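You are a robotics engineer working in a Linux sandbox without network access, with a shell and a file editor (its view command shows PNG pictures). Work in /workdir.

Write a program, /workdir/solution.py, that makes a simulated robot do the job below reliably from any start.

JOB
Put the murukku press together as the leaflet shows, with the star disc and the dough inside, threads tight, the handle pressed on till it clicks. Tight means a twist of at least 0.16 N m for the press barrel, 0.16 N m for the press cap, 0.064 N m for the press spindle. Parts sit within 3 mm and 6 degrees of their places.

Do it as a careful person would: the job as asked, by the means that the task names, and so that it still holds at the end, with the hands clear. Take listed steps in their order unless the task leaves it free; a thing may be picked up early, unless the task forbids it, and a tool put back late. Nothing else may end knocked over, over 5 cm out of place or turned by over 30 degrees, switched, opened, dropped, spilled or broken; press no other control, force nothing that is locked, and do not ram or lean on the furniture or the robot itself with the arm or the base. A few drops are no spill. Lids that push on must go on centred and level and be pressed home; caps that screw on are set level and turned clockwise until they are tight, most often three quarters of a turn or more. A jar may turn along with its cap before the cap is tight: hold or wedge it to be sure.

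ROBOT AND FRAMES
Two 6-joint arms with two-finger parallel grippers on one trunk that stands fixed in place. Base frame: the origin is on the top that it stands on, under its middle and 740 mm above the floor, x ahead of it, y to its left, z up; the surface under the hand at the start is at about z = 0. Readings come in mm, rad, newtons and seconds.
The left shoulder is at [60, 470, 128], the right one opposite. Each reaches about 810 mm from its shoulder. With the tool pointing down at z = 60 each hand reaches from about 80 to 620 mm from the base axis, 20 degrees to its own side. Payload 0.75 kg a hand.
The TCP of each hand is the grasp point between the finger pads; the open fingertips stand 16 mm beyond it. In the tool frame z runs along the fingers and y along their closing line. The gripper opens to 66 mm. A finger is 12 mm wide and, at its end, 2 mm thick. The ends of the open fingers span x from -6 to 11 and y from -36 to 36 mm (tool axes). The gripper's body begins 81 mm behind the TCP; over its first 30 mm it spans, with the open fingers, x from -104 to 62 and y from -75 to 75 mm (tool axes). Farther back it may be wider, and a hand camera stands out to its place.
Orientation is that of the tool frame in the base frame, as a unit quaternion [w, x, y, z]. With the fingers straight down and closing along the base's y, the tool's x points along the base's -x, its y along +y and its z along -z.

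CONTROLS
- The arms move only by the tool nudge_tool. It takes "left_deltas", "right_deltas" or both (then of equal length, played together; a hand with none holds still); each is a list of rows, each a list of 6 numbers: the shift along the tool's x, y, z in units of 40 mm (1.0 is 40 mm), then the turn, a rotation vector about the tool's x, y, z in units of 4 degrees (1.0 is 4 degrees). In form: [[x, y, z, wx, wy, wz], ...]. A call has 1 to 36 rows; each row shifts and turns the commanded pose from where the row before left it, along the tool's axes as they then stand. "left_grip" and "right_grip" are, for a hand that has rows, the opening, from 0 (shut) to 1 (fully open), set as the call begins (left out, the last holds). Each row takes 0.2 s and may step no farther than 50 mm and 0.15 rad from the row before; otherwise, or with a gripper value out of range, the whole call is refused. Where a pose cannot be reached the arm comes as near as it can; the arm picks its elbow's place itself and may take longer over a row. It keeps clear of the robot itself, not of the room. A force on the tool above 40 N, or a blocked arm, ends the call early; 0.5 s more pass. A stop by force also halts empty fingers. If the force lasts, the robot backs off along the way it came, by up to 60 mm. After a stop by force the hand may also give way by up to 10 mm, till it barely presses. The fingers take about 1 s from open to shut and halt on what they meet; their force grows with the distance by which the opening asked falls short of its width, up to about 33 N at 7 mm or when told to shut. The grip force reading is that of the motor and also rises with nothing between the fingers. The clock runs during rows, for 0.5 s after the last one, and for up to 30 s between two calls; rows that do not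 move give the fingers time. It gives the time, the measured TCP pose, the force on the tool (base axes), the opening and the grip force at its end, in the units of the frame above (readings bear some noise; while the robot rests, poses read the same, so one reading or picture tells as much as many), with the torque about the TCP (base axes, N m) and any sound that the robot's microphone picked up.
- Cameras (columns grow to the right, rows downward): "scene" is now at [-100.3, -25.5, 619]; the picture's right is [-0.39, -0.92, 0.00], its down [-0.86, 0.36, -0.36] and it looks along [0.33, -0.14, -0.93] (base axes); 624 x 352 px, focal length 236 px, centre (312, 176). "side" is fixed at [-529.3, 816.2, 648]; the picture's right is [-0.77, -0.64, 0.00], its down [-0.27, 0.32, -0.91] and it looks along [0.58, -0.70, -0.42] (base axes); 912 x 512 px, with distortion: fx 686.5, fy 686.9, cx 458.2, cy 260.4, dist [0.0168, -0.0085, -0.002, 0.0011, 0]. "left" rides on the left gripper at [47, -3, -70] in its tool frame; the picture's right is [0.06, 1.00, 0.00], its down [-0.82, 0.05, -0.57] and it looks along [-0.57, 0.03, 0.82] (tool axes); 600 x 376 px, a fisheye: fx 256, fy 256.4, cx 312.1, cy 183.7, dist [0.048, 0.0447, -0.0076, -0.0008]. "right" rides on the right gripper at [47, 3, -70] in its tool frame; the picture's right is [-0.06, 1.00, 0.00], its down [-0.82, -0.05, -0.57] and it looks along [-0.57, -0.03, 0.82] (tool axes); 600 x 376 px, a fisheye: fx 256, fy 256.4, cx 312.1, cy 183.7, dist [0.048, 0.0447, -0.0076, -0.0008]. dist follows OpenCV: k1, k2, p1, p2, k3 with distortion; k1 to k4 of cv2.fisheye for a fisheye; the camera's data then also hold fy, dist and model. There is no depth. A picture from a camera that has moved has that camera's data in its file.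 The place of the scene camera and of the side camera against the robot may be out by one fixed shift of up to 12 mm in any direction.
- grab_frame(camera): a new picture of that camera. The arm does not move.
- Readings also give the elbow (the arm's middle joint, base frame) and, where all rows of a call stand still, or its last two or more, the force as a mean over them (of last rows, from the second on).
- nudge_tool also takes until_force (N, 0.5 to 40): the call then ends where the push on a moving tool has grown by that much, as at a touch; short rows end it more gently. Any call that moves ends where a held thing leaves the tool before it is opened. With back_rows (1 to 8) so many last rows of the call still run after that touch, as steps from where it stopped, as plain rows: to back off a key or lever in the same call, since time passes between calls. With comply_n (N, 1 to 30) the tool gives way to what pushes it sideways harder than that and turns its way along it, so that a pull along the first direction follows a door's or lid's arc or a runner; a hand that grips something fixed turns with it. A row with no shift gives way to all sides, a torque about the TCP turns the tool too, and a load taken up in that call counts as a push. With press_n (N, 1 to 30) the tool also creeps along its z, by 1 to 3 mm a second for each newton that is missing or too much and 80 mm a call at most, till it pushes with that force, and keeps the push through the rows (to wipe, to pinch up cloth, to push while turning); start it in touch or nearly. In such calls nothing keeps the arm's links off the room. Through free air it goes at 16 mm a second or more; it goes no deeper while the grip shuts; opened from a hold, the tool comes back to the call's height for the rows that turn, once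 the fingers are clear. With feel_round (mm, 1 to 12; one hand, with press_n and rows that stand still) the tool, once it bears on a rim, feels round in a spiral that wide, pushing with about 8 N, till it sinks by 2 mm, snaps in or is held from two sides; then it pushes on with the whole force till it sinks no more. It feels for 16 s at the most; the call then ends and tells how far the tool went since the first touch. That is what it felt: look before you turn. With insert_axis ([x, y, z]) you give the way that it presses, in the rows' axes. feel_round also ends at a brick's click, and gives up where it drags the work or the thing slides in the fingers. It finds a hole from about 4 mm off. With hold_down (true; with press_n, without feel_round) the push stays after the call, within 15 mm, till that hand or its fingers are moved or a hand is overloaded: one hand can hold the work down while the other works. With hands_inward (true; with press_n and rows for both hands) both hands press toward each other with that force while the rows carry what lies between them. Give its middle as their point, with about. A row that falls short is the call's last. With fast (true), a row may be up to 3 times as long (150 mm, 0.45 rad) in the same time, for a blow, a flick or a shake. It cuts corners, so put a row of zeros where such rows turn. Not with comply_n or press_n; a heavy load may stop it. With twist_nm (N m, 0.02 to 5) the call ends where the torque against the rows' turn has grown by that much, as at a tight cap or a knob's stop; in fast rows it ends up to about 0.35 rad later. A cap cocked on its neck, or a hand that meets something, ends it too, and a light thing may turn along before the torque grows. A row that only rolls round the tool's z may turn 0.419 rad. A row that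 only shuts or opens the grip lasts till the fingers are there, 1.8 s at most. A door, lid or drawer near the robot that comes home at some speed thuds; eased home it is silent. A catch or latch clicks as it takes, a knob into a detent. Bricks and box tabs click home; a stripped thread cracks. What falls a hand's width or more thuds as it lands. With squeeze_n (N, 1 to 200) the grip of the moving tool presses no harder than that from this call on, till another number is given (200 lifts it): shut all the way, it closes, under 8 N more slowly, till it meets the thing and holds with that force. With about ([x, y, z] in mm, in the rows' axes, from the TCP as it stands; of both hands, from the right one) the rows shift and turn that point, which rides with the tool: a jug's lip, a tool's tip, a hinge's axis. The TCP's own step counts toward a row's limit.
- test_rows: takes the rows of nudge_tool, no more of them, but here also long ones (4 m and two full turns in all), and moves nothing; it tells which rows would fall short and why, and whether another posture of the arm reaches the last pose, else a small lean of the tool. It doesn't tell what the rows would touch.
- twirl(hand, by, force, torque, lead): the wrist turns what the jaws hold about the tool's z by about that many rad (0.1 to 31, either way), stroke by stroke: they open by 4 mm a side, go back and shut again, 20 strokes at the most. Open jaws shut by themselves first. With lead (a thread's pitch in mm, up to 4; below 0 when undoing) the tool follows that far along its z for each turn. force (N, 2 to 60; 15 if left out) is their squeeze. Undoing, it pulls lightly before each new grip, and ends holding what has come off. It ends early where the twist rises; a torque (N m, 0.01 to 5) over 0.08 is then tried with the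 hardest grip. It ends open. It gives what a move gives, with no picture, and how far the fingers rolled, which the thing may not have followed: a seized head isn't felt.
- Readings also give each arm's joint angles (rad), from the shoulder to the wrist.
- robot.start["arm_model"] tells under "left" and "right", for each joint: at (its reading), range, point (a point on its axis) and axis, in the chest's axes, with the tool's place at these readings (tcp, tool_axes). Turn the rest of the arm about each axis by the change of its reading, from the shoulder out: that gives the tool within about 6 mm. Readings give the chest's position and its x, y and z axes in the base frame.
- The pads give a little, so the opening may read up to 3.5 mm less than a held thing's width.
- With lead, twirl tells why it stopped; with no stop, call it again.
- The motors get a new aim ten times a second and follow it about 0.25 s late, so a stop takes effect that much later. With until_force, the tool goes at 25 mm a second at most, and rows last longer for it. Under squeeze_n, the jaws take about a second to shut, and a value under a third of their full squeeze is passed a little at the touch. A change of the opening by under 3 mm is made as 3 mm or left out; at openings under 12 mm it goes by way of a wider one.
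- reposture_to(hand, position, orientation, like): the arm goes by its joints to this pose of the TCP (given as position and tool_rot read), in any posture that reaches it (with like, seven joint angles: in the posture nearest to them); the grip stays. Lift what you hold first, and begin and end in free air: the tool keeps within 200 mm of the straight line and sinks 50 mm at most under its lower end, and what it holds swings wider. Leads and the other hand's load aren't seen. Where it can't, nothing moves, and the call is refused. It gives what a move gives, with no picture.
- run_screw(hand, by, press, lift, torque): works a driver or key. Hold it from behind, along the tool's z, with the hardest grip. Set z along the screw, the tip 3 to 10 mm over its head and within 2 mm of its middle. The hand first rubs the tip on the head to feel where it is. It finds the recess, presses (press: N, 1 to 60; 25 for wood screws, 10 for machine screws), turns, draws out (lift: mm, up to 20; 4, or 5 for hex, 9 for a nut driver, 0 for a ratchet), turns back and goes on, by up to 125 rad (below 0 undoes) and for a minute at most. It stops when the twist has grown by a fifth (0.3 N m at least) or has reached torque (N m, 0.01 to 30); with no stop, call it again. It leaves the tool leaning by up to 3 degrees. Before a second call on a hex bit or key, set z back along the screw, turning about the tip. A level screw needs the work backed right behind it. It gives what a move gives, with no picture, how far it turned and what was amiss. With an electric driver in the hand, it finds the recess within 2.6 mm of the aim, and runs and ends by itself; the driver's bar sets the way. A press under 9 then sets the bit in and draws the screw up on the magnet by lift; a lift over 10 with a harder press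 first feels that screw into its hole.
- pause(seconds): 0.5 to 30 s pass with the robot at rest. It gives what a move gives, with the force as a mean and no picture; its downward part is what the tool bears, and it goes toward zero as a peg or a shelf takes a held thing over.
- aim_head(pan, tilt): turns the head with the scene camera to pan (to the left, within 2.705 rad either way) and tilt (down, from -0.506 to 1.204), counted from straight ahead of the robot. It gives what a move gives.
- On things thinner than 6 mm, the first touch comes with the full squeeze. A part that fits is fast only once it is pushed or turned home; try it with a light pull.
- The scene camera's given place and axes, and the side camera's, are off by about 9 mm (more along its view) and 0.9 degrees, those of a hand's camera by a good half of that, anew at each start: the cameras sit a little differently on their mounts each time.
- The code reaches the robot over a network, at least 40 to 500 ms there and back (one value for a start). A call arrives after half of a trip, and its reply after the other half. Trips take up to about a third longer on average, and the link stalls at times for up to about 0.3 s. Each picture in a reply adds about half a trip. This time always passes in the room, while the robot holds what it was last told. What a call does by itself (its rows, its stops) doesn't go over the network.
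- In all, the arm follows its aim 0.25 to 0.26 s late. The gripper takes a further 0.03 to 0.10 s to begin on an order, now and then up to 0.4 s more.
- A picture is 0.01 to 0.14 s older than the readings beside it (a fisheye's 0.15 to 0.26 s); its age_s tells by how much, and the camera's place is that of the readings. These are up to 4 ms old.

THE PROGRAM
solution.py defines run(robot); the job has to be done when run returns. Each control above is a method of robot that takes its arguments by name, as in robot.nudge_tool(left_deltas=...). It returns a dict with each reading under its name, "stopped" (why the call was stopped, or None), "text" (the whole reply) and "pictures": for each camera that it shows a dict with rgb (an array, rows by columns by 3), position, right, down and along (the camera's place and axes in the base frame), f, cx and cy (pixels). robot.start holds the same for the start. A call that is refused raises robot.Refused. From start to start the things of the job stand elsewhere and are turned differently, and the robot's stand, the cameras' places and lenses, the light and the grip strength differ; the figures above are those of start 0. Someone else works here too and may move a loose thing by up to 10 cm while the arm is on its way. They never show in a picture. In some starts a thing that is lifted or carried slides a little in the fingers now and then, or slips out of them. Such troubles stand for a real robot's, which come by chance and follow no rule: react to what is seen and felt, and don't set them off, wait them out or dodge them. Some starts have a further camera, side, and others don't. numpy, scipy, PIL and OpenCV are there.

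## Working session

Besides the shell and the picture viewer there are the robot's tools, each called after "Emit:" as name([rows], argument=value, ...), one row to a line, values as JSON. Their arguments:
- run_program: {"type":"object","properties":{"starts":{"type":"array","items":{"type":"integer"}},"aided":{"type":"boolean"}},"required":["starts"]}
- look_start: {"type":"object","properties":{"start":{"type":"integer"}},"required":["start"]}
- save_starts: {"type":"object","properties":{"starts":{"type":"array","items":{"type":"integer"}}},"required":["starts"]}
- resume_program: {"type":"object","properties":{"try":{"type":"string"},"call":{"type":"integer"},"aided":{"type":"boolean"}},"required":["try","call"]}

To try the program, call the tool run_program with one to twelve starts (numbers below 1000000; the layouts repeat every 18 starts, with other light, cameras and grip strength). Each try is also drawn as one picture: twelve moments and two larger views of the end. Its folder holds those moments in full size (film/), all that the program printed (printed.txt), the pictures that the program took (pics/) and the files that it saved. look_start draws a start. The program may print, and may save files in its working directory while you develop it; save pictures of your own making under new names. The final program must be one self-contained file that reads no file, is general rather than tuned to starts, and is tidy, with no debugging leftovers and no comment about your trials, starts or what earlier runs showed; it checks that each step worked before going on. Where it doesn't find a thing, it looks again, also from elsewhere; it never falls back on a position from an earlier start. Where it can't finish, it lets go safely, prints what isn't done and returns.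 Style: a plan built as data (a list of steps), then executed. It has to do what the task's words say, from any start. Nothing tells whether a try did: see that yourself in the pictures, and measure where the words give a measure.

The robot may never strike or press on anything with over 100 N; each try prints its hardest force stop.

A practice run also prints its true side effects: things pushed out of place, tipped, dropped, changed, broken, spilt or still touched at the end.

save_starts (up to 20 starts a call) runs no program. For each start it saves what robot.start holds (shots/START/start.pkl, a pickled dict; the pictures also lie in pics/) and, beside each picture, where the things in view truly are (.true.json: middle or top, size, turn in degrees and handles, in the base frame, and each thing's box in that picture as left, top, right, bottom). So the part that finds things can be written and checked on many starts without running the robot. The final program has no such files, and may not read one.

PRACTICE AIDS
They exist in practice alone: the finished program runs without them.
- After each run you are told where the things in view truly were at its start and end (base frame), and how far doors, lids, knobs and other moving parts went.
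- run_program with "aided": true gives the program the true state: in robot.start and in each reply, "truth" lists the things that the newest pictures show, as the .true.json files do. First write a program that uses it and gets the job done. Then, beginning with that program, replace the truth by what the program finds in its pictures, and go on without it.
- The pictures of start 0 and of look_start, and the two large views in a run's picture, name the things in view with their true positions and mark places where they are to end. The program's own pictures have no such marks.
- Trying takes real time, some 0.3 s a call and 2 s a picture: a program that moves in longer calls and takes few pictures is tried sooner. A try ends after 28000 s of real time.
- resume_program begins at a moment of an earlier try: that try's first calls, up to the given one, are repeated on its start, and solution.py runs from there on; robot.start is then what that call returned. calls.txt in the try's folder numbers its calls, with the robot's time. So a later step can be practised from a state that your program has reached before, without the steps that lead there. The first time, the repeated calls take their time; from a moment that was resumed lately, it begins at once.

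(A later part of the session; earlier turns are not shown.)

```bash
cd /workdir && cat src/40_belief.py
```

```text
# ---------------------------------------------------------------------------------------------
# Estimation
# ---------------------------------------------------------------------------------------------

def spread(across, height=None, tilt=0.0, yaw=None):
    """Standard deviations of a pose, from mm and degrees."""
    height, yaw = across if height is None else height, tilt if yaw is None else yaw
    return np.array([across, across, height, tilt * DEG, tilt * DEG, yaw * DEG])


class Belief:
    """Mean and covariance of all that is estimated. It also serves as the frame of the table."""

    pose = Pose()

    def __init__(self):
        self.x, self.P = np.zeros(0), np.zeros((0, 0))

    def add(self, sigma):
        self.x = np.r_[self.x, np.zeros(len(sigma))]
        self.P = block_diag(self.P, np.diag(np.square(sigma)))
        return slice(len(self.x) - len(sigma), len(self.x))

    def jacobian(self):
        return np.zeros((6, len(self.x)))

    def update(self, evidence, prior=None):
        """Kalman step from a prior; each item is (Jacobian, information, gradient) at the present mean."""
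        x, P = prior or (self.x, self.P)
        information, pull = np.zeros_like(P), np.zeros_like(x)
        for J, N, gradient in evidence:
            information += J.T @ N @ J
            pull += J.T @ (N @ J @ (self.x - x) - gradient)
        P = np.linalg.solve(np.eye(len(x)) + P @ information, P)
        self.x, self.P = x + P @ pull, (P + P.T) / 2


class Frame:
    """An estimated pose: a small correction of a base pose, in the axes of a parent frame."""

    def __init__(self, belief, base=None, sigma=np.zeros(6), parent=None):
        self.belief, self.block = belief, belief.add(sigma)
        self.base, self.parent = base, parent or belief

    @property
    def own(self):
        return self.base.moved(self.belief.x[self.block])

    @property
    def pose(self):
        return self.parent.pose @ self.own

    def jacobian(self):
        J, parent = self.parent.jacobian(), self.parent.pose
        J[:, self.block] += twists(parent @ self.own.p, parent.R)
        return J

    def relative(self, other):
        """Jacobian of this frame's motion against another, in this frame's axes."""
        pose = self.pose
        return np.linalg.solve(twists(pose.p, pose.R), self.jacobian() - other.jacobian())

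    def fade(self, keep, sigma):
        belief = self.belief
        belief.x[self.block] *= keep
        belief.P[self.block] *= keep
        belief.P[:, self.block] *= keep
        belief.P[self.block, self.block] += np.diag(np.square(sigma))

    def put(self, base, sigma, parent=None):
        self.base, self.parent = base, parent or self.belief
        self.fade(0, sigma)

    def loosen(self, sigma, about=(0, 0, 0)):
        """Add doubt in this frame's axes; the turns are about its point given by about."""
        own = self.own
        G = np.linalg.solve(twists(own.p), twists(own @ about, own.R))
        self.belief.P[self.block, self.block] += G @ np.diag(np.square(sigma)) @ G.T

    def attach(self, parent):
        """Hang this frame on another one without changing what is known of it."""
        belief, pose = self.belief, self.pose
        F = np.eye(len(belief.x))
        F[self.block] = np.linalg.solve(twists(pose.p, parent.pose.R), self.jacobian() - parent.jacobian())
        belief.P = F @ belief.P @ F.T
        belief.x[self.block] = 0
        self.base, self.parent = parent.pose.inv() @ pose, parent

    def observe(self, other, pose, sigma):
        """Take in that this frame has the given pose in the other; sigma is in its own axes."""
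        error = (other.pose @ pose).step_to(self.pose).reshape(2, 3) @ self.pose.R
        N = np.diag(1 / np.square(sigma))
        self.belief.update([(self.relative(other), N, N @ error.ravel())])


class Thing(Frame):
    def __init__(self, belief, name, shape):
        super().__init__(belief)
        self.name, self.shape = name, shape
        self.as_found = True    # what lies round it still looks as its shape tells
        self.enclosed = False   # shut away in the press
        self.missed = False     # the last picture of its place did not show it
        self.fallen = False     # it may lie anyhow

    @property
    def top(self):
        return self.pose @ (self.shape.height * EZ)

    def unsettle(self, across, turn=0):
        """Add the doubt that it may have been pushed along the table."""
        self.fade(1, spread(across, 0, 0, turn * bool(self.shape.period)))


class Sight:
    """What one picture should show of one thing. Points are in the thing's axes."""

    def __init__(self, thing, picture, camera, blockers, shape=None, pose=None):
        self.thing, self.picture, self.camera = thing, picture, camera
        shape, pose = shape or thing.shape, pose or thing.pose
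        self.view = camera.pose.inv() @ pose
        eye, middle = self.view.inv().p, shape.height / 2 * EZ
        self.pixel = norm(eye - middle) / picture.focal[0]
        outlines = [outline(eye, 3 * self.pixel) for outline in shape.outlines] + [(np.zeros((0, 3)),) * 2]
        X, T = (np.vstack(part) for part in zip(*outlines))
        patches = shape.patches if thing.as_found else shape.own
        points = np.vstack([X] + [p for _, p in patches])
        seen = picture.shows(picture.project(self.view @ points))
        if seen.any():
            seen &= ~shape.cuts(points, eye[None])
            for other, at in blockers:
                if other is not shape:
                    into = at.inv() @ pose
                    seen &= ~other.cuts(into @ points, (into @ eye)[None])
        seen_X, *seen_patches = np.split(seen, np.cumsum([len(X)] + [len(p) for _, p in patches])[:-1])
        self.patches = [(m, p[s]) for (m, p), s in zip(patches, seen_patches) if s.sum() >= 3]
        self.coverage = np.concatenate(seen_patches[:max(len(shape.own), 1)]).mean()
        outward = unit(np.cross(X - eye, T)) * self.pixel
        free = [~shape.cuts(2 * (X + d * outward) - eye, eye[None], 0) for d in (0.8, 3, -3)]
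        seen_X &= free[0] | ~(free[1] | free[2])
        self.X, self.T = X[seen_X], T[seen_X]
        self.fitting = 0.0

    @property
    def telling(self):
        return self.coverage > 0.25 and len(self.X) >= 10 and bool(self.patches)

    def _pixels(self, points, steps):
        turns = self.view.R @ Rotation.from_rotvec(steps[:, 3:]).as_matrix()
        return self.picture.project(points @ turns.transpose(0, 2, 1) + (self.view @ steps[:, :3])[:, None])

    def colour_match(self, steps):
        """From 0 to 1, for each of some steps away from the expected pose."""
        picture = self.picture
        shares = [picture.sample(picture.material(material), self._pixels(points, steps)).mean(1)
                  for material, points in self.patches] or [np.zeros(len(steps))]
        return np.exp(np.log(0.05 + 0.95 * np.array(shares)).mean(0))

    def edge_match(self, steps, blur=1):
        if len(self.X) < 8:
            return np.zeros(len(steps))
        some = slice(None, None, 1 + len(self.X) // 70)
        x, y = self.picture.across(self.view @ self.X[some], self.T[some] @ self.view.R.T)[2].T
        grain = self.picture.sample(self.picture.grain(blur), self._pixels(self.X[some], steps))
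        return np.clip(grain[..., 0] * (x * x - y * y) + grain[..., 1] * 2 * x * y, -0.2, 1).mean(1)

    def search(self, covariance):
        """The step within a covariance that matches best, by ever closer sampling, and its match."""
        random = np.random.default_rng(0)
        values, axes = np.linalg.eigh(covariance)
        root = (axes * np.sqrt(np.maximum(values, 0))).T
        probes = self.patches[0][1]
        width = norm(norm(self._pixels(probes, root) - self._pixels(probes, 0 * root)).mean(1))
        best, scale = np.zeros((1, 6)), 1.4
        while True:
            count = 900 if scale > 1 else 300
            draws = best[random.integers(len(best), size=count)] + scale * random.normal(size=(count, 6))
            draws = np.vstack([best, draws])
            blur = 1 if scale * width < 5 else 2 if scale * width < 12 else 4
            merit = (self.colour_match(draws @ root) + self.edge_match(draws @ root, blur)
                     - 0.006 * (draws ** 2).sum(1))
            best = draws[np.argsort(-merit)[:12]]
            if scale * width < 1.2:
                step = best[:1] @ root
                return step[0], (self.colour_match(step) + self.edge_match(step))[0]
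            scale *= 0.55

    def _evidence(self, X, planes, weights, soft=np.inf):
        view = self.camera.pose.inv() @ self.thing.pose
        points, normals = view @ X, planes @ view.R
        gain = self.picture.focal[0] / norm(points)
        miss = (planes * points).sum(1) * gain
        weights = weights / (1 + (miss / soft) ** 2) ** 2
        A = np.c_[normals * gain[:, None], np.cross(X, normals) * gain[:, None], np.ones(len(X))]
        N, gradient = A.T @ (A * weights[:, None]), A.T @ (miss * weights)
        # Flaws of the shape and the edges' bias limit what a single picture can tell.
        limit = np.eye(7) + N * np.r_[spread(0.15 * self.pixel + 0.05, tilt=0.3), 0.3] ** 2
        N, gradient = np.linalg.solve(limit, N), np.linalg.solve(limit, gradient)
        return (self.thing.relative(self.camera), N[:6, :6], gradient[:6]), miss

    def rough_evidence(self, step):
        """That the thing shows, within a few pixels, as it would after this step."""
        X = np.vstack([self.X, self.patches[0][1]])
        X = X[np.linspace(0, len(X) - 1, 12).astype(int)]
        rays = self.view @ (Pose().moved(step) @ X)
        planes = np.vstack([unit(np.cross(rays, axis)) for axis in (EX, EY)])
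        return self._evidence(np.vstack([X, X]), planes, np.full(len(planes), 1 / 9))[0]

    def edge_evidence(self, reach):
        self.view = self.camera.pose.inv() @ self.thing.pose
        planes, weights = self.picture.edges(self.view @ self.X, self.T @ self.view.R.T, reach)
        evidence, miss = self._evidence(self.X, planes, weights, soft=0.7 * reach)
        self.fitting = np.mean((abs(miss) < 1) * weights)
        return evidence
```

```bash
cd /workdir && cat src/50_world.py
```

```text
class Links:
    """The chain of one arm, with estimated errors of its joint readings and of its base."""

    JOINTS = [0, 1, 3, 4, 5, 6]

    def __init__(self, belief, model, chest):
        self.belief = belief
        self.block = belief.add(np.r_[np.array([1.5, 0.9, 0.9, 3, 2.2, 2.4]) * DEG, 6, 6, 6])
        self.zero, self.limits, points, axes = (np.array(model[key])[self.JOINTS]
                                                for key in ("at", "range", "point", "axis"))
        self.points, self.axes = points + chest, unit(axes)
        self.tool = Pose(model["tcp"] + chest, Rotation.from_matrix(np.transpose(model["tool_axes"])).as_matrix())
        self.read = self.zero

    @property
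    def offsets(self):
        return self.belief.x[self.block][:6]

    @property
    def shift(self):
        return self.belief.x[self.block][6:]

    def forward(self, angles):
        """The tool's pose, and a point on each joint's axis, and the axes, without any errors."""
        link, points, axes = Pose(), [], []
        for point, axis, angle in zip(self.points, self.axes, angles - self.zero):
            points.append(link @ point)
            axes.append(link.R @ axis)
            turn = rot(axis * angle)
            link = link @ Pose(point - turn @ point, turn)
        return link @ self.tool, np.array(points), np.array(axes)

    def rates(self, angles):
        tool, points, axes = self.forward(angles)
        return tool, np.vstack([np.cross(axes, tool.p - points).T, axes.T])

    def inverse(self, pose, angles):
        """Joint angles for a pose, near to the given ones; None if it is out of reach."""
        weights = np.repeat([1, 200], 3)
        for _ in range(40):
            tool, J = self.rates(angles)
            J, miss = J * weights[:, None], tool.step_to(pose) * weights
            if norm(miss) < 0.003:
                return angles
            step = np.linalg.solve(J.T @ J + np.eye(6), J.T @ miss)
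            angles = angles + step / max(1, abs(step).max() / 0.5)
        return None

    @property
    def pose(self):
        return self.forward(self.read + self.offsets)[0].shifted(self.shift)

    def jacobian(self):
        _, points, axes = self.forward(self.read + self.offsets)
        J = self.belief.jacobian()
        J[:, self.block] = np.c_[np.vstack([np.cross(points + self.shift, axes).T, axes.T]), np.eye(6, 3)]
        return J

    def body(self, angles):
        """Base, upper arm and forearm as solids in the base frame."""
        points = self.forward(angles)[1] + self.shift
        solids = [Tube(0, 105, 0, 25, Pose(points[0] * (1, 1, 0))), Tube(0, 70, 0, 150, Pose(points[0] * (1, 1, 0)))]
        for a, b, radius in ((points[1], points[2], 40), (points[2], points[4], 40),
                             (0.4 * points[2] + 0.6 * points[4], points[4], 54)):
            turn = Rotation.align_vectors([b - a], [EZ])[0].as_matrix()
            solids.append(Tube(0, radius, -20, norm(b - a) + 20, Pose(a, turn)))
        return Shape(0, solids)


class Hand(Frame):
    """The tool's true frame. Its own correction is the play that differs from pose to pose."""

    PLAY = spread(0.9, tilt=0.25)

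    def __init__(self, belief, side, start):
        self.side = side
        self.links = Links(belief, start["arm_model"][side], np.array(start["chest position"]))
        super().__init__(belief, Pose(), self.PLAY, self.links)
        self.held, self.held_width = None, 0.0
        self.take_readings(start)
        mount = self.links.forward(self.links.read)[0].inv() @ Picture(side, start["pictures"][side]).given
        self.camera = Frame(belief, mount, spread(5, tilt=0.6), self)
        self.fingers = Thing(belief, "fingers", None)
        self.fingers.put(Pose(), spread(0.15), self)
        self.camera_checked = False

    @property
    def lost_hold(self):
        return self.held is not None and self.width < self.held_width - 5

    def hold(self, thing):
        thing.attach(self)
        thing.loosen(spread(1, 0.5, 0.7, 2 * bool(thing.shape.period)), about=thing.own.inv().p)
        self.held, self.held_width, thing.as_found, thing.fallen = thing, self.width, False, False
        if thing.name == "dough":
            thing.base = thing.base @ upright((0, 0, 0), wrap(thing.own.inv().yaw, np.pi))
            thing.shape = Squashed(thing.shape, self.width / 37.8)

    def release(self):
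        thing, self.held = self.held, None
        thing.shape = SHAPES[thing.name]
        return thing

    def take_readings(self, reply):
        links = self.links
        w, x, y, z = reply[self.side + "_tool_rot"]
        read = Pose(reply[self.side + "_position"], Rotation.from_quat([x, y, z, w]).as_matrix())
        angles = np.array(reply[self.side + "_joint angles"])[links.JOINTS]
        # The position is given more finely than the joint angles.
        tool, J = links.rates(angles)
        weights = np.repeat([1 / 0.08, 1 / 0.0008], 3)
        J, miss = J * weights[:, None], tool.step_to(read) * weights
        angles = angles + np.linalg.solve(J.T @ J + np.eye(6) / 0.0004 ** 2, J.T @ miss)
        keep = np.exp(-max(norm(angles - links.read) - 0.003, 0) / 0.6)
        self.fade(keep, self.PLAY * np.sqrt(1 - keep ** 2))
        links.read, self.width = angles, reply[self.side + "_width"]


class World:
    """Where everything is, as far as the pictures tell."""

    MATCH, DISCOVERY, SURE, FITTING = 0.8, 1.15, 1.35, 0.35
    SUPPORTS = "saucer", "disc holder", "spindle holder"
    STANDS_ON = {"disc": ("disc holder", 26, 100), "handle": ("spindle holder", 12, 50), "dough": (None, 5, 480)}

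    def __init__(self, start):
        self.belief = Belief()
        self.hands = {side: Hand(self.belief, side, start) for side in SIDE}
        self.scene = Frame(self.belief, Picture("scene", start["pictures"]["scene"]).given, spread(12, tilt=0.9))
        self.things = {name: Thing(self.belief, name, shape) for name, shape in SHAPES.items()}
        self.table_colours = {}
        self.heard = ""

    def __getitem__(self, name):
        return self.things[name]

    def known(self):
        return [thing for thing in self.things.values() if thing.base]

    def camera(self, picture):
        return self.scene if picture.camera == "scene" else self.hands[picture.camera].camera

    def blockers(self, picture, but=()):
        blockers = [(thing.shape, thing.pose) for thing in self.known() if thing not in but] + [(MAST, Pose())]
        for hand in self.hands.values():
            blockers.append((hand.links.body(hand.links.read + hand.links.offsets), Pose()))
            if hand.side != picture.camera:
                blockers.append((hand_shape(round(hand.width)), hand.pose))
        return blockers

    def group(self, thing):
        """A thing and all that has been put into it."""
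        return [thing] + [other for other in self.known() if other.parent is thing]

    def standing(self, but=()):
        but = [*but, *(hand.held for hand in self.hands.values())]
        return [(MAST, Pose())] + [(thing.shape, thing.pose) for thing in self.known() if thing not in but]

    def ground(self, points):
        """Height of the table, or of the saucer or holder, under each of some points."""
        heights = np.zeros(len(points))
        for name, height in itertools.product(self.SUPPORTS, (5, 10, 26)):
            support = self[name]
            if support.base:
                under = support.pose.local(points) * (1, 1, 0) + (height - 1) * EZ
                heights[support.shape.distance(under) < 0] = height
        return heights

    def obstacles(self, hand, but=()):
        """What a hand has to keep clear of."""
        other = self.hands["left" if hand.side == "right" else "right"]
        load = [(other.held.shape, other.held.pose)] if other.held and other.held not in but else []
        return self.standing(but) + load + [
            (hand_shape(round(other.width)), other.pose),
            (other.links.body(other.links.read + other.links.offsets), Pose()),
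            (Shape(0, hand.links.body(hand.links.read).solids[:2]), Pose())]

    def develop(self, camera, data):
        """Make a Picture; a hand's own fingers first tell how its camera sits, then are left out."""
        picture = Picture(camera, data, self.table_colours.get(camera))
        self.table_colours[camera] = picture.table_colour
        hand = self.hands.get(camera)
        if hand:
            if not hand.camera_checked and hand.width > 64 and not hand.held:
                hand.fingers.shape = open_fingers(hand.width)
                hand.camera_checked = bool(self.fit(picture, [hand.fingers], []))
            for outline in finger_outlines(hand.width + 2 * bool(hand.held)):
                picture.blank(hand.camera.own.local(outline))
        return picture

    def update(self, picture, sought=()):
        """Take in a picture, and follow up what has slid or been moved. Gives the things that it confirms."""
        hand = self.hands.get(picture.camera)
        if hand and hand.held:
            held = hand.held
            sigma = spread(2.5, 5, 3, 5 * bool(held.shape.period))
            self.allow_for(held, picture, lambda: held.loosen(sigma, about=held.own.inv().p))
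        things = [thing for thing in self.known() if thing.shape.outlines and not thing.enclosed]
        loose = [thing for thing in things if thing.parent is self.belief]
        for thing in loose:
            if hand is None or any(member in sought for member in self.group(thing)):
                self.follow(thing, picture)
        seen = self.fit(picture, things, self.blockers(picture))
        for thing in loose:
            group = self.group(thing)
            thing.missed = not any(member in seen for member in group) and any(member.missed for member in group)
        return seen

    def matches(self, thing, picture):
        """How well a picture shows a thing and its contents, as far as it should show them."""
        camera, blockers = self.camera(picture), self.blockers(picture)
        sights = [Sight(member, picture, camera, blockers) for member in self.group(thing) if not member.enclosed]
        pairs = [(sight, sight.thing.relative(camera)) for sight in sights if sight.telling]
        return [sight.search(J @ self.belief.P @ J.T)[1] for sight, J in pairs]

    def allow_for(self, thing, picture, loosen):
        """Loosen a thing if it shows clearly better a little off its place. Gives the better match."""
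        near, tight = self.matches(thing, picture), self.belief.P.copy()
        if not near:
            return None
        loosen()
        far = self.matches(thing, picture)
        if np.mean(far) < np.mean(near) + 0.1:
            self.belief.P = tight
        return max(np.mean(near), np.mean(far))

    def follow(self, thing, picture):
        """Seek a thing round its place if it does not show well there."""
        match = self.allow_for(thing, picture, lambda: thing.unsettle(6, 8))
        if thing.missed if match is None else match < self.SURE:
            self.seek_again(thing, picture, least=(match or 0) + 0.2)

    def fit(self, picture, things, blockers):
        """Correct the belief by the outlines of some things. Gives those that fit."""
        belief, camera = self.belief, self.camera(picture)
        prior = belief.x.copy(), belief.P.copy()
        sights = [Sight(thing, picture, camera, blockers) for thing in things]
        found = []
        for first in sorted(sights, key=lambda sight: -sight.coverage * len(sight.X)):
            thing = first.thing
            sight = Sight(thing, picture, camera, blockers) if first.telling else first
            if sight.telling:
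                J = thing.relative(camera)
                step, match = sight.search(J @ belief.P @ J.T)
                if match > self.MATCH:
                    belief.update([sight.rough_evidence(step)])
                    found.append(thing)
                elif sight.coverage > 0.6:
                    thing.missed = True
        while True:
            sights = [Sight(thing, picture, camera, blockers) for thing in found]
            sights = [sight for sight in sights if len(sight.X) >= 10]
            for reach in (4, 3, 2, 2, 2):
                belief.update([sight.edge_evidence(reach) for sight in sights], prior)
            found = [sight.thing for sight in sights if sight.fitting > self.FITTING]
            if len(found) == len(sights):
                break
        for thing in found:
            thing.missed = False
        return found

    def likely_poses(self, thing, shape, picture, spots):
        """The few poses, resting on some of the spots, whose colours match the picture best."""
        eye, leaflet = self.camera(picture).pose, self["leaflet"]
        spots = spots[picture.over_table(picture.project(eye.local(spots)))]
        if leaflet.base:
            # What shows against the leaflet may be one of its drawings.
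            behind = 2 * (spots + shape.rest @ (shape.height / 2 * EZ)) - eye.p
            spots = spots[~leaflet.shape.cuts(leaflet.pose.local(behind), leaflet.pose.local(eye.p)[None])]
        if shape.period:
            yaws = np.arange(-90, 90 if shape.rest.tilt == 0 else 270, 7.5) * DEG
        else:
            yaws = [thing.pose.yaw if thing.base else 0.0]
        candidates = []
        for yaw in yaws:
            left, merit, turn = spots, np.zeros(len(spots)), upright((0, 0, 0), yaw) @ shape.rest
            for material, points in shape.patches if thing.as_found else shape.own:
                pixels = picture.project(eye.local(left)[:, None] + (turn @ points[::1 + len(points) // 9]) @ eye.R)
                merit = merit + np.log(0.1 + picture.sample(picture.material(material), pixels).mean(1))
                keep = np.argsort(-merit)[:max(300, (merit > merit.max(initial=-9) - 0.9).sum())]
                left, merit = left[keep], merit[keep]
            candidates += [(m, turn.shifted(p)) for m, p in zip(merit[:150], left)]
        poses = []
        for _, pose in sorted(candidates, key=lambda candidate: -candidate[0]):
            if len(poses) < 6 and all(norm(pose.p - other.p) > 20 for other in poses):
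                poses.append(pose)
        return poses

    def discover(self, thing, picture, centre, reach, height=None, least=0):
        """Seek a thing round a centre, at a given height or on whatever is there. Tells if it was found."""
        camera, group, standing = self.camera(picture), self.group(thing), SHAPES[thing.name]
        blockers = self.blockers(picture, but=group)
        pitch = 6 if norm(standing.patches[0][1]).max() > 80 else 3
        spots = lattice(*[np.arange(c - reach, c + reach, pitch) for c in centre[:2]], [height or 0])
        spots = spots[norm(spots[:, :2] - centre[:2]) < reach]
        if height is None and thing.name not in self.SUPPORTS:
            spots[:, 2] = self.ground(spots)
        for other, at in () if height else blockers:
            spots = spots[other.distance(at.local(spots + 3 * EZ)) > -1]
        if thing.name == "spindle":
            candidates = [(standing, self["spindle holder"].pose @ SOCKET)]
        else:
            candidates = [(standing, pose) for pose in self.likely_poses(thing, standing, picture, spots)]
        if thing.fallen and thing.name in TOPPLED:
            lying = TOPPLED[thing.name]
            candidates += [(lying, pose) for pose in self.likely_poses(thing, lying, picture, spots)]
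        best = max(least, self.DISCOVERY if standing.outlines else 0.5), None, None
        for shape, pose in candidates:
            contents = [(member.shape, pose @ member.own) for member in group[1:]]
            sight = Sight(thing, picture, camera, blockers + contents, shape, pose)
            if sight.coverage > 0.3 and sight.patches:
                sigma = spread(4, 4, 6) if thing.fallen else spread(5, 1, 0.3, 6 * bool(shape.period))
                step, match = sight.search(np.diag(sigma ** 2))
                if match > best[0]:
                    found = pose @ Pose().moved(step)
                    best = match, shape, found if thing.fallen else upright((*found.p[:2], pose.p[2]), found.yaw)
        _, shape, pose = best
        if shape is None:
            return False
        if thing.base and shape.period == np.pi:
            pose = pose @ upright((0, 0, 0), np.pi * round((thing.pose.yaw - pose.yaw) / np.pi))
        play = (5, 5) if thing.fallen else (3, 0.2) if height is None and pose.p[2] > 0 else (0.3, 0.2)
        thing.shape = shape
        thing.put(pose, spread(40, *play, 10 * bool(shape.period)))
        thing.observe(camera, camera.pose.inv() @ pose, spread(4, 4, 6) if thing.fallen else spread(4, 50, 30, 3))
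        return True

    def seek_again(self, thing, picture, reach=130, least=0):
        """Seek a thing round the place where it was last; a new place counts if its outlines fit there."""
        belief = self.belief
        state = thing.shape, thing.base, belief.x.copy(), belief.P.copy()
        if self.discover(thing, picture, thing.pose.p, reach, least=least):
            moved = thing.shape, thing.base, belief.x.copy(), belief.P.copy()
            shown = [member for member in self.group(thing) if not member.enclosed]
            if self.fit(picture, shown, self.blockers(picture)):
                state = moved
                for member in shown:
                    member.missed = False
        thing.shape, thing.base, belief.x, belief.P = state

    def take_stock(self, picture):
        """Seek all things that have not been found yet."""
        for name in ("leaflet", "disc holder", "spindle holder", "ring", "cap", "piston", "barrel", "dough",
                     "saucer", "disc", "handle"):
            support, height, reach = self.STANDS_ON.get(name, (None, 0, 480))
            if self[name].base is None and (support is None or self[support].base):
                self.discover(self[name], picture, self[support].pose.p if support else (180, 0), reach, height)
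        holder, handle, spindle = self["spindle holder"], self["handle"], self["spindle"]
        if spindle.base is None and handle.base:
            # The spindle is too thin to be found from afar; its socket lies opposite the handle.
            if holder.pose.local(handle.pose.p)[0] < 0:
                holder.base = holder.base @ upright((0, 0, 0), np.pi)
            spindle.put(SOCKET, spread(1.5, 0.5, 0.7, 0), holder)
```

```bash
cd /workdir && cat src/60_arm.py
```

```text
# ---------------------------------------------------------------------------------------------
# Motion
# ---------------------------------------------------------------------------------------------

def row(a, b):
    """The nudge_tool row from one commanded pose to the next."""
    step = a.step_to(b)
    return [float(v) for v in np.r_[step[:3] @ a.R / 40, step[3:] @ a.R / (4 * DEG)]]


def eased(length, pace):
    """Shares of a way, row by row, that begin and end gently."""
    count = int(np.ceil(length / pace * np.pi / 2)) + 1
    return (1 - np.cos(np.pi * np.arange(1, count + 1) / count)) / 2


class Arm:
    """Moves one hand to true poses.

    A joint rests off its command by gravity and friction. That lag, after turning up and after
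    turning down, is added to the command; what remains is corrected from the readings.
    """

    LAG = np.array([[-5.5, 3, 4, -2, -1.5, -3.5], [5.5, 0, 17, 2, 1.5, 3.5]]) / 1000
    LAG_PER_METRE = np.outer([10, 55], np.eye(6)[1]) / 1000
    STIFFNESS = np.array([43, 265, 227, 10, 37, 10]) * 1000
    LARGE = np.arange(6) < 3

    def __init__(self, robot, world, side):
        self.robot, self.world, self.side = robot, world, side
        self.hand = world.hands[side]
        self.links = self.hand.links
        self.clockwise = np.sign(self.links.axes[5] @ self.links.tool.R[:, 2])
        self.reply = robot.start
        self.lose_step()

    def lag(self, angles):
        points = self.links.forward(angles)[1]
        return self.LAG + self.LAG_PER_METRE * norm((points[4] - points[1])[:2]) / 1000

    def lose_step(self):
        """The command has been set to the measured pose; the next free moves show it more exactly."""
        self.command = self.links.read - np.clip(0, *self.lag(self.links.read))

    def take_in(self, reply):
        self.reply = reply
        self.world.heard += reply["text"].partition("heard:")[2]
        for hand in self.world.hands.values():
            hand.take_readings(reply)

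    def send(self, commands, **options):
        """Play joint commands as rows; tells why they were stopped, if so."""
        poses = [self.links.forward(command)[0] for command in [self.command, *commands]]
        rows, stopped = [row(a, b) for a, b in zip(poses, poses[1:])], None
        while rows and not stopped:
            self.take_in(self.robot.nudge_tool(**{self.side + "_deltas": rows[:36]}, **options))
            rows, stopped = rows[36:], self.reply["stopped"]
            self.command = commands[len(commands) - len(rows) - 1]
            if stopped:
                self.lose_step()
            elif "out of reach" in self.reply["text"]:
                self.regain_step()
                raise Failed(f"the {self.side} arm fell short")
        if "left the tool" in (stopped or ""):
            self.hand.held_width = np.inf
        if self.hand.lost_hold:
            raise Failed(f"the {self.hand.held.name} slipped out of the {self.side} hand")
        return stopped

    def regain_step(self):
        """Command the arm to where it is."""
        position, orientation, angles = (self.reply[f"{self.side}_{key}"] for key in ("position", "tool_rot", "joint angles"))
        command = self.links.read
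        self.take_in(self.robot.reposture_to(hand=self.side, position=position, orientation=orientation, like=angles))
        self.command = command

    def angles_for(self, pose, near=None):
        """The joint readings at which the tool truly has this pose, or None."""
        links = self.links
        near = links.read if near is None else near
        angles = links.inverse((pose @ self.hand.own.inv()).shifted(-links.shift), near + links.offsets)
        if angles is None:
            return None
        angles = angles - links.offsets
        inside = (angles > links.limits[:, 0] + 0.05) & (angles < links.limits[:, 1] - 0.05)
        return angles if inside.all() and angles[2] > 0.28 else None

    def posture_for(self, pose):
        """As angles_for, but starting afresh from the plain elbow-up posture."""
        dx, dy = (pose.p - 200 * pose.R[:, 2] - self.links.points[0])[:2]
        waist = np.arctan2(dy, dx) * self.links.axes[0, 2]
        guess = np.array([waist, 0.1, 1.5, 0, 1.5, 0])
        guess[5] = (self.links.forward(guess)[0].step_to(pose)[3:] @ self.links.forward(guess)[2][5])
        return self.angles_for(pose, guess)

    def posture_over(self, point, roll=0.0):
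        """Joint readings for the fingers straight down at a point, with a given roll of the wrist."""
        dx, dy = (point - self.links.points[0])[:2]
        angles = self.posture_for(hand_at(point, np.arctan2(dy, dx)))
        return None if angles is None else np.r_[angles[:5], roll]

    def pose_at(self, angles):
        return self.links.forward(angles + self.links.offsets)[0].shifted(self.links.shift) @ self.hand.own

    def drive(self, path, free=True):
        """Go through a list of joint readings. Unless free, something may hold the tool back."""
        links, commands = self.links, [self.command]
        start = turned_at = links.read
        way = np.zeros(6)
        for angles in path:
            turning = abs(angles - turned_at) > 0.0008
            way[turning] = np.sign(angles - turned_at)[turning]
            turned_at = np.where(turning, angles, turned_at)
            up, down = self.lag(angles)
            commands.append(np.where(way > 0, angles - up, np.where(way < 0, angles - down, commands[-1])))
        if free:
            # Left at the verge of sliding, the large joints would creep on.
            commands += [commands[-1]] * 2 + [np.where(self.LARGE, angles - (up + down) / 2, commands[-1])]
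        stopped = self.send(commands[1:])
        if stopped or (free and norm(np.array(self.reply[self.side + "_force"])) > 12):
            raise Failed(f"the {self.side} hand met something")
        if free:
            miss = links.read - path[-1]
            trust = np.where((abs(links.read - start) > 0.03) | (abs(miss) > 0.012), 0.85, 0.6)
            self.command = self.command + miss * trust * (way != 0)

    def press(self, force, rows=3):
        """Bear down where the tool is, with no push to any side."""
        angles = self.links.read
        (up, down), J = self.lag(angles), self.links.rates(angles)[1]
        wrench = np.r_[self.reply[self.side + "_force"], 1000 * np.array(self.reply[self.side + "_torque"])]
        goal = angles - (up + down) / 2
        goal[1:3] = (self.command + wrench @ J / self.STIFFNESS)[1:3]
        goal[1] += (force > 0 and wrench[2] < 2) * (down - up)[1] / 2
        goal -= force * J[2] / self.STIFFNESS
        rows = max(rows, int(norm(goal - self.command) / 0.03))
        self.send([*np.linspace(self.command, goal, rows + 1)[1:], goal, goal])

    def turn(self, angle, pace, sink=0.0, **options):
        """Roll the tool clockwise and lower it by sink on the way."""
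        change = np.zeros(6)
        change[1], change[5] = -sink / self.links.rates(self.links.read)[1][2, 1], self.clockwise * angle
        count = int(np.ceil(abs(angle) / pace))
        return self.send(np.linspace(self.command, self.command + change, count + 1)[1:], **options)

    def slide(self, goal, pace=12, free=True):
        """Go straight to a pose."""
        start = self.hand.pose
        step, path = start.step_to(goal), [self.links.read]
        for share in eased(max(norm(step[:3]), norm(step[3:]) * pace / 0.11), pace):
            path.append(self.angles_for(start.moved(step * share), path[-1]))
            if path[-1] is None:
                raise Failed(f"the {self.side} arm cannot reach {goal.p.round()}")
        self.drive(path[1:], free)

    def settle(self, goal, within=1.0, tip=(0, 0, 0), height=1.5):
        """Bring the tool, or a point that rides with it, to a pose closely. Gives the miss."""
        for attempt in range(9):
            pose = self.hand.pose
            step, lever = pose.step_to(goal), pose.R @ tip
            miss = step[:3] + np.cross(step[3:], lever)
            slack = 1 + attempt / 4
            coarse = (abs(miss[2]) > height * slack or norm(miss[:2]) > 3.5 * slack
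                      or norm(step[3:5]) > 1.2 * DEG * slack)
            turned = abs(step[5]) > 1.2 * DEG
            if attempt == 8 or not (coarse or turned or norm(miss[:2]) > within):
                return miss
            # The large joints stick, so the wrist takes over what is too fine for them.
            J = self.links.rates(self.links.read + self.links.offsets)[1]
            J[:3] += np.cross(J[3:].T, lever).T
            weights = np.array([1, 1, 0.7, 40, 40, 20])
            J, wanted = J * weights[:, None], np.r_[miss, step[3:]] * weights
            turn = np.linalg.solve(J.T @ J + np.eye(6), J.T @ wanted)
            used = abs(turn) > np.array([3, 3, 3, 0, 0, 12]) / 1000
            used &= coarse | ~self.LARGE
            turn[:] = 0
            turn[used] = np.linalg.solve(J[:, used].T @ J[:, used] + np.eye(used.sum()), J[:, used].T @ wanted)
            self.drive([self.links.read + turn * share for share in eased(norm(miss), 6)])

    def reach(self, goal, within=1.0, pace=12, **tolerances):
        self.slide(goal, pace)
        return self.settle(goal, within, **tolerances)

    def grip(self, width, squeeze=200):
        self.send([self.command], **{self.side + "_grip": min(width / 66, 1.0), "squeeze_n": squeeze})
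        self.send([self.command] * 2)
        return self.hand.width

    def gaps(self, angles, obstacles, width=None):
        """Distances of hand, forearm and load from the table and from each obstacle."""
        hand, pose = self.hand, self.pose_at(angles)
        points = pose @ hand_shape(round(hand.width if width is None else width)).surface
        joints = self.links.forward(angles + self.links.offsets)[1] + self.links.shift
        forearm = np.linspace(joints[2], joints[4], 10)[:, None] + 35 * np.vstack([np.eye(3), -np.eye(3)])
        points = np.vstack([points, *forearm])
        if hand.held:
            points = np.vstack([points, pose @ hand.held.own @ hand.held.shape.surface])
        return np.array([points[:, 2].min()] + [shape.gap(at.local(points)) for shape, at in obstacles])

    def choose(self, options, but=(), width=None, roll=None, penalty=lambda key: 0):
        """Of some options, each a list of tool poses, the key of that with most room and least roll."""
        obstacles, best, chosen = self.world.obstacles(self.hand, but), np.inf, None
        for key in sorted(options, key=penalty):
            if penalty(key) > best:
                break
            postures = [self.posture_for(pose) for pose in options[key]]
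            if all(angles is not None for angles in postures):
                gaps = np.min([self.gaps(angles, obstacles, width) for angles in postures], axis=0)
                rolled = postures[0][5]
                cost = penalty(key) + (np.maximum(25 - gaps, 0) ** 2).sum() / 12 + 3 * abs(postures[0][3]) + (
                    2 * abs(rolled) + abs(rolled - self.links.read[5]) if roll is None else 3 * abs(rolled - roll))
                if gaps[0] > -2 and gaps[1:].min() > 0.5 and cost < best:
                    best, chosen = cost, key
        if chosen is None:
            raise Failed(f"no room for the {self.side} hand")
        return chosen

    def has_room(self, pose, room):
        angles = self.posture_for(pose)
        return angles is not None and self.gaps(angles, self.world.obstacles(self.hand)).min() > room

    def between(self, a, b):
        """Joint readings row by row from a to b."""
        poses = [self.links.forward(a + (b - a) * share)[0] for share in np.linspace(0, 1, 5)]
        steps = np.array([p.step_to(q) for p, q in zip(poses, poses[1:])])
        length = 4 * max(norm(steps[:, :3]).max() / 32, norm(steps[:, 3:]).max() / 0.125)
        return [a + (b - a) * share for share in eased(length, 1)]

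    def travel(self, goal, margin=15):
        """Go to a pose, or to joint readings, by the shortest route that keeps clear of everything."""
        goal = self.posture_for(goal) if isinstance(goal, Pose) else goal
        if goal is None:
            raise Failed(f"the {self.side} arm does not reach so far")
        obstacles, start = self.world.obstacles(self.hand), self.links.read

        def over(angles, rise):
            return angles if rise == 0 else self.angles_for(self.pose_at(angles).raised(rise), angles)

        nodes = {(end, rise): over(angles, rise) for end, angles in (("start", start), ("goal", goal))
                 for rise in (0, 25, 55, 90, 130, 180)}
        for x, y, z in itertools.product((-40, 130, 220), (130, 250), (170, 260)):
            nodes["via", x, y, z] = self.posture_over(np.array([x, SIDE[self.side] * y, z]), (start[5] + goal[5]) / 2)
        places = {key: self.pose_at(angles).p for key, angles in nodes.items() if angles is not None}
        ups, downs, vias = ([key for key in places if key[0] == kind] for kind in ("start", "goal", "via"))
        routes = [list(dict.fromkeys([("start", 0), up, *via, down, ("goal", 0)]))
                  for up in ups for down in downs for via in [()] + [(v,) for v in vias]]
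        routes.sort(key=lambda route: sum(norm(places[a] - places[b]) + 30 for a, b in zip(route, route[1:])))
        ends = {key: self.gaps(nodes[key], obstacles).min() for key in (("start", 0), ("goal", 0))}

        @functools.lru_cache(maxsize=None)
        def lack(a, b):
            """How much a leg comes nearer than it should; close to a tight end less is asked."""
            worst = 0.0
            for angles in self.between(nodes[a], nodes[b])[::-1]:
                place = self.pose_at(angles).p
                asked = min([margin] + [gap - 2 + 0.2 * norm(place - places[key]) for key, gap in ends.items()])
                worst = max(worst, asked - self.gaps(angles, obstacles).min())
                if worst > 0.6 * margin:
                    break
            return worst

        for allowed in (0, 0.3 * margin, 0.6 * margin):
            for route in routes:
                legs = list(zip(route, route[1:]))
                if all(lack(a, b) <= allowed for a, b in legs):
                    return self.drive([angles for a, b in legs for angles in self.between(nodes[a], nodes[b])])
        raise Failed(f"no clear way for the {self.side} hand to {places['goal', 0].round()}")
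```

```bash
cd /workdir && sed -n 1,360p src/70_job.py
```

```text
# ---------------------------------------------------------------------------------------------
# Skills
# ---------------------------------------------------------------------------------------------

class Part(typing.NamedTuple):
    """How a part is handled. Heights in the press are those of its underside over the table."""

    side: str           # the hand that fetches it, if it can
    grasp: float        # height of the TCP over its underside
    width: float
    squeeze: float
    lift: float         # straight up, to get it off where it stands
    support: str        # what it goes into or onto
    entry: float        # height at which it meets the support
    inside: float       # height below which it has surely gone in
    rest: float         # height at which it is let go, or begins to turn
    home: float         # height at the end
    turns: float = 0    # of its thread, till it is tight
    twist: float = 0    # N m that it is tightened with


PARTS = {
    "ring": Part("right", 19, 60, 200, 15, "", 0, 0, 0, 0),
    "disc": Part("left", 10, 49, 15, 18, "ring", 23, 23, 23, 4),
    "barrel": Part("left", 95, 50, 200, 15, "ring", 15, 13, 11, 7, 2, 0.25),
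    "dough": Part("left", 72, 36, 4, 20, "barrel", 112, 108, 59, 7),
    "piston": Part("right", 36, 14, 25, 15, "barrel", 112, 108, 81, 77),
    "cap": Part("right", 18, 58, 200, 15, "barrel", 112, 109, 106, 102, 2, 0.25),
    "spindle": Part("right", 86, 22, 200, 40, "cap", 128, 123.3, 121, 109, 3, 0.11),
    "handle": Part("right", 24, 17, 200, 28, "spindle", 210, 205, 199, 197),
}
# A part on its side is taken at this height on its axis, with the fingers at one of these angles to it.
TOPPLED_GRASPS = {"dough": (56, (45, 60)), "spindle": (80, (45, 60)), "handle": (6, (72, 90))}
YAWS = np.arange(-180, 180, 15) * DEG
WOUND = 2.9     # the wrist rolls this far to either side
CARRIED = 60    # lifted so far, a part clears all the low things on the table
BACK = Pose((-25, 0, 0))    # from there the hand's camera sees past what the fingers hold
PAD = Pose((3.8, 0, 0))     # the middle of the fingers' width


def headings(thing):
    return (0, np.pi) if SHAPES[thing.name].period else YAWS


def square(grasp):
    """Whether a tool pose in a part's axes points straight along the part."""
    return grasp.tilt > 165 * DEG


def withdrawn(pose, distance):
    return (pose @ Pose((0, 0, -distance))).raised(0.3 * distance)


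def wedges():
    """Poses of the shut left fingers 1.5 mm before a wing, in the ring's axes, and their gaps to SWEEP."""
    fingers, face = Shape(0, hand_shape(0).solids[:6]), lattice(np.linspace(36, 62, 8), [-4], [2, 8, 14, 20])
    for yaw, lean, roll in itertools.product((135, 150, 165, 180, 195), (44, 48), (-90, 90)):
        R = hand_at((0, 0, 0), yaw * DEG, lean * DEG).R @ rot(roll * DEG * EZ)
        pose = Pose((50, -4, 8) - R @ (3, 0, 16), R)
        while fingers.distance(pose.local(face)).min() < 1.5:
            pose = pose.shifted(-0.5 * EY)
        gap = SWEEP.gap(pose.raised(-107) @ hand_shape(0).surface)
        if gap > 4:
            yield pose, gap
            yield upright((0, 0, 0), np.pi) @ pose, gap


# The room that a hand needs to roll all the way round, with z up from its TCP.
SWEEP = Shape(0, [Tube(0, norm(np.maximum(abs(box.low), abs(box.high))[:2]), -box.high[2], -box.low[2])
                  for box in hand_shape(62).solids])
WEDGES = list(wedges())


class Job:
    """The skills that the plan calls on. Each can be called again after it has failed."""

    def __init__(self, robot):
        self.robot, self.world = robot, World(robot.start)
        self.arms = {side: Arm(robot, self.world, side) for side in SIDE}
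        self.left, self.right, self.ring = self.arms["left"], self.arms["right"], self.world["ring"]
        self.wedged = None      # the left tool's pose in the ring's axes, while it holds the ring
        self.turned = {}        # how far each part that sits on its thread has been turned
        self.origins = {}       # where each part was taken from
        self.picture = None     # the newest one

    @property
    def press(self):
        return self.world.group(self.ring)

    def in_press(self, thing):
        return self.ring.pose.inv() @ thing.pose

    # Looking

    def look(self, camera, *sought, data=None):
        """Take a picture into the belief; gives the things that it confirms."""
        self.picture = self.world.develop(camera, data or self.robot.grab_frame(camera=camera)["pictures"][camera])
        self.world.take_stock(self.picture)
        return self.world.update(self.picture, sought)

    def watch(self, arm, thing):
        """Look with a hand's camera; the thing has to be about where it was thought to be."""
        before, thing.missed = thing.pose.p, False
        seen = self.look(arm.side, thing)
        if thing.missed or norm(thing.pose.p - before) > 20:
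            raise Failed(f"the {thing.name} is not where it was")
        return thing in seen

    def survey(self):
        """Find the things, and learn the arms' errors from a few views of them."""
        self.look("scene", data=self.robot.start["pictures"]["scene"])
        for arm in self.arms.values():
            self.park(arm)
            self.look(arm.side)
        self.look("scene")
        for arm in (self.right, self.left):
            self.make_way(arm)
            self.go_near(arm, [(170, 130, 190)], (100, 120, 140))
            self.look(arm.side)

    def find(self, thing):
        """Look for a thing, from more and more places, until it is seen."""
        sides = sorted(SIDE, key=lambda side: side != PARTS[thing.name].side)
        views = [("scene", None, None)]
        if thing.base:
            x, y, _ = thing.pose.p
            views += [(side, (x, SIDE[side] * y, 160), yaws) for side in sides
                      for yaws in ((30, 60, 90), (-150, -120, -90))]
        views += [(side, place, (100, 130, 160)) for side in sides
                  for place in ((170, 130, 190), (90, 230, 230), (250, 280, 230), (150, 20, 230))]
        views.insert(3, ("scene", "parked", None))
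        for camera, place, yaws in views:
            if thing.base and not thing.missed:
                return
            with contextlib.suppress(Failed):
                if place == "parked":
                    for arm in self.arms.values():
                        self.park(arm)
                elif place:
                    self.make_way(self.arms[camera])
                    self.go_near(self.arms[camera], [place], yaws, 0)
                self.look(camera, thing)
                if thing.missed and place and thing.parent is self.world.belief:
                    self.world.seek_again(thing, self.picture, 400)
        if thing.base is None or thing.missed:
            raise Failed(f"the {thing.name} is nowhere to be seen")

    # Getting about

    def go_near(self, arm, places, yaws, within=25):
        """Go to one of some places, which are given for the left hand and mirrored for the right one."""
        sign = SIDE[arm.side]
        poses = [hand_at((x, sign * y, z), -sign * yaw * DEG) for x, y, z in places for yaw in yaws]
        if min(norm(pose.p - arm.hand.pose.p) for pose in poses) > within:
            arm.travel(arm.choose({pose: [pose] for pose in poses}))

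    def park(self, arm):
        if arm is self.left:
            self.unwedge()
        self.go_near(arm, [(150, 270, 230), (200, 330, 230)], (70, 100))

    def make_way(self, arm):
        """Free an arm for other work; the other one parks, unless it holds the ring."""
        if arm is self.left:
            self.unwedge()
            self.park(self.right)
        elif not self.wedged:
            self.park(self.left)

    def back_off(self, arm):
        """Rise until the hand and its load are in free air."""
        for _ in range(5):
            if arm.gaps(arm.links.read, self.world.obstacles(arm.hand)).min() > 15:
                break
            arm.slide(arm.hand.pose.raised(20), free=False)

    # Fetching and putting down

    def grasps(self, thing):
        """The tool poses, in a part's axes, that it can be taken with."""
        if thing.shape.rest.tilt == 0:
            return [hand_at(PARTS[thing.name].grasp * EZ, yaw, pitch * DEG)
                    for yaw in headings(thing) for pitch in (0, 25, -25)]
        height, angles = TOPPLED_GRASPS[thing.name]
        down = np.arctan2(*-thing.shape.rest.R[2, 1::-1])
        return [hand_at(height * EZ, down + turn, sign * angle * DEG) @ PAD.inv()
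                for angle in angles for turn, sign in ((0, 1), (np.pi, -1))]

    def over_ground(self, pose, opening):
        """How far a tool has to draw back for its fingertips to clear the ground."""
        tips = pose @ lattice([-5, 11], np.outer([1, -1], [opening / 2 - 8, opening / 2, opening / 2 + 6]).ravel(), [16])
        return max((self.world.ground(tips) + 1 - tips[:, 2]).max() / max(-pose.R[2, 2], 0.1), 0)

    def choose_grasp(self, thing, opening):
        """The arm that can best take a part, and a function for its pose at any distance from the grasp."""
        def goal(grasp, distance):
            pose = levelled(thing.pose @ grasp)
            return pose @ Pose((0, 0, -distance - self.over_ground(pose, opening)))

        def penalty(grasp):
            pose = thing.pose @ grasp
            return 25 * (not square(grasp)) + 150 * abs(pose.R[2, 1]) + 2 * self.over_ground(pose, opening)

        part, most = PARTS[thing.name], 8 if thing.name == "disc" else 15
        options = {grasp: [goal(grasp, 0), goal(grasp, 45), goal(grasp, 0).raised(part.lift + 15)]
                   for grasp in self.grasps(thing) if self.over_ground(levelled(thing.pose @ grasp), opening) < most}
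        for arm in sorted(self.arms.values(), key=lambda arm: arm.side != part.side):
            if any(arm.posture_for(poses[2]) is not None for poses in options.values()):
                self.make_way(arm)
                with contextlib.suppress(Failed):
                    return arm, functools.partial(goal, arm.choose(options, [thing], opening, penalty=penalty))
        raise Failed(f"neither hand can get at the {thing.name}")

    def fetch(self, thing):
        """Take a part up, unless it is held already. Gives the arm that holds it."""
        for arm in self.arms.values():
            if arm.hand.held is thing:
                return arm
        self.look("scene")
        self.find(thing)
        part, opening = PARTS[thing.name], min(PARTS[thing.name].width + 26, 66)
        arm, goal = self.choose_grasp(thing, opening)
        arm.grip(opening)
        overview = goal(150 - goal(0).p[2])
        if goal(0).p[2] < 80 and arm.has_room(overview, 15):
            arm.travel(overview)
            self.watch(arm, thing)
        arm.travel(goal(45))
        thing.unsettle(4, 3)
        seen = self.watch(arm, thing)
        arm.reach(goal(22), 1.5, height=3)
        thing.unsettle(1)
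        if not (self.watch(arm, thing) or seen):
            thing.missed = True
            raise Failed(f"the {thing.name} cannot be made out")
        flat = thing.name == "disc" and thing.pose.p[2] < self.world.ground(circle(30, 0) + thing.pose.p).max() + 6
        arm.reach(goal(3 * flat), pace=8)
        thing.unsettle(1)
        self.watch(arm, thing)
        arm.settle(goal(3 * flat))
        if flat:
            arm.slide(goal(-2), 3, free=False)
            arm.press(1)
        self.origins[thing] = thing.pose
        self.take_hold(arm, thing, opening)
        clear = arm.hand.pose.raised(CARRIED)
        arm.slide(clear if arm.has_room(clear, 12) else arm.hand.pose.raised(part.lift), 10)
        self.look(arm.side)
        return arm

    def take_hold(self, arm, thing, opening=66):
        part = PARTS[thing.name]
        if abs(arm.grip(0, part.squeeze) - part.width + 1) > 4:
            arm.grip(opening)
            raise Failed(f"the fingers missed the {thing.name}")
        arm.hand.hold(thing)

    def let_go(self, arm, opening=None):
        thing = arm.hand.release()
        arm.grip(opening or PARTS[thing.name].width + 8)
        return thing

    def put_down(self, arm, place):
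        """Stand what the hand holds at a place outside the press."""
        thing = arm.hand.held
        lift = PARTS[thing.name].lift

        def goal(rise, yaw):
            return upright(place.p + rise * EZ, place.yaw + yaw) @ thing.own.inv()

        under = [other for other in self.world.known() if other.shape.distance(other.pose.local(place.p[None])) < 17]
        yaw = arm.choose({yaw: [goal(0, yaw), goal(lift, yaw)] for yaw in headings(thing)}, under)
        arm.travel(goal(lift, yaw))
        self.look(arm.side)
        arm.reach(goal(lift - 8, yaw), tip=thing.own.p)
        arm.slide(goal(0, yaw), 4, free=False)
        arm.press(2)
        arm.press(0)
        pose = thing.pose
        self.let_go(arm)
        thing.put(upright((*pose.p[:2], place.p[2]), pose.yaw), spread(5, 0.3, 0.2, 4 * bool(thing.shape.period)))
        thing.as_found = True
        arm.slide(arm.hand.pose.raised(30), 8)
        self.watch(arm, thing)

    # Finding room for the work

    def suits(self, place, room):
        """Whether both hands can do their work on a press at a place, with some room to spare."""
        for arm, height in ((self.left, 206), (self.right, 256)):
            beyond = place.p + 1.6 * room * unit((place.p - arm.links.points[0]) * (1, 1, 0))
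            if arm.posture_over(beyond + height * EZ) is None:
                return False
        around = self.world.standing(self.press + [self.world["barrel"]])
        swept = np.vstack([place.raised(height) @ SWEEP.surface for height in (103, 225)])
        return (all(shape.gap(at.local(swept)) > room for shape, at in around)
                and self.wedge_pose(place, room) is not None)

    def make_room(self):
        """Leave the ring where it is if it can be worked on there, else move it no more than needed."""
        ring = self.ring
        self.find(ring)
        if ring.parent is self.world.belief and self.suits(ring.pose, 9):
            return
        now, around = ring.pose, self.world.standing([ring])
        needs = np.vstack([ring.shape.surface, circle(45, 5), circle(55, 40)])
        hands = [hand_at(PARTS["ring"].grasp * EZ, yaw) @ hand_shape(66).surface for yaw in (0, np.pi)]
        steps = sorted(lattice(*[np.arange(-150, 151, 10)] * 2, [0, -15, 15, -30, 30]), key=norm)
        for room, (dx, dy, turn) in itertools.product((15, 8), steps):
            place = upright((now.p[0] + dx, now.p[1] + dy, 0), now.yaw + turn * DEG)
            if all(all(shape.gap(at.local(place @ points)) > 10 for shape, at in around)
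                   for points in (needs, *hands)) and self.suits(place, room):
                return self.put_down(self.fetch(ring), place)
        raise Failed("no place for the ring that both hands reach")

    # Putting parts into the press

    def bring(self, arm, thing):
        """Hold a part just over its place. Gives the tool's pose for any height of the part."""
        part, ring = PARTS[thing.name], self.ring
        support, long = self.world[part.support], thing.name == "handle"
        self.look("scene")
        self.find(ring)

        def goal(height, yaw):
            return upright((*support.top[:2], ring.pose.p[2] + height), yaw + ring.pose.yaw * long) @ thing.own.inv()

        def lookout(yaw):
            pose = goal(part.entry + 22, yaw)
            return pose @ BACK @ Pose((0, 28 * long, 0)) if square(thing.own) else pose

        yaw = arm.choose({yaw: [goal(part.rest, yaw), lookout(yaw), goal(part.entry + 14, yaw)] for yaw in YAWS},
                         self.press, penalty=lambda yaw: 100 * (long and abs(wrap(yaw, np.pi)) > DEG),
                         roll=-WOUND * arm.clockwise if part.turns and self.can_turn(arm) else None)
        arm.travel(lookout(yaw))
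        ring.unsettle(2, 2)
        seen = self.watch(arm, support)
        arm.reach(goal(part.entry + 12, yaw), 1.3, tip=thing.own.p, height=2.5)
        if support not in self.look(arm.side) and not seen:
            raise Failed(f"the {support.name} cannot be made out")
        arm.reach(goal(part.entry + 3, yaw), pace=5, tip=thing.own.p)
        self.look(arm.side)
        arm.settle(goal(part.entry + 3, yaw), tip=thing.own.p)
        return lambda height: goal(height, yaw)

    def can_turn(self, arm):
        """Whether an arm can turn what it holds by rolling its wrist."""
        return arm is self.right and arm.hand.held.own.tilt > 172 * DEG

    def expect_in_press(self, thing, height, play):
        yaw = self.in_press(thing).yaw
        thing.put(upright(height * EZ, yaw), spread(play, play, play, 2 * bool(thing.shape.period)), self.ring)
        self.ring.unsettle(3.5, 6)

    def check_depth(self, arm, thing):
        self.ring.unsettle(1.5, 1)
        self.look(arm.side)
        if self.in_press(thing).p[2] > PARTS[thing.name].inside or thing.pose.tilt > 4 * DEG:
            raise Failed(f"the {thing.name} did not go in")
```

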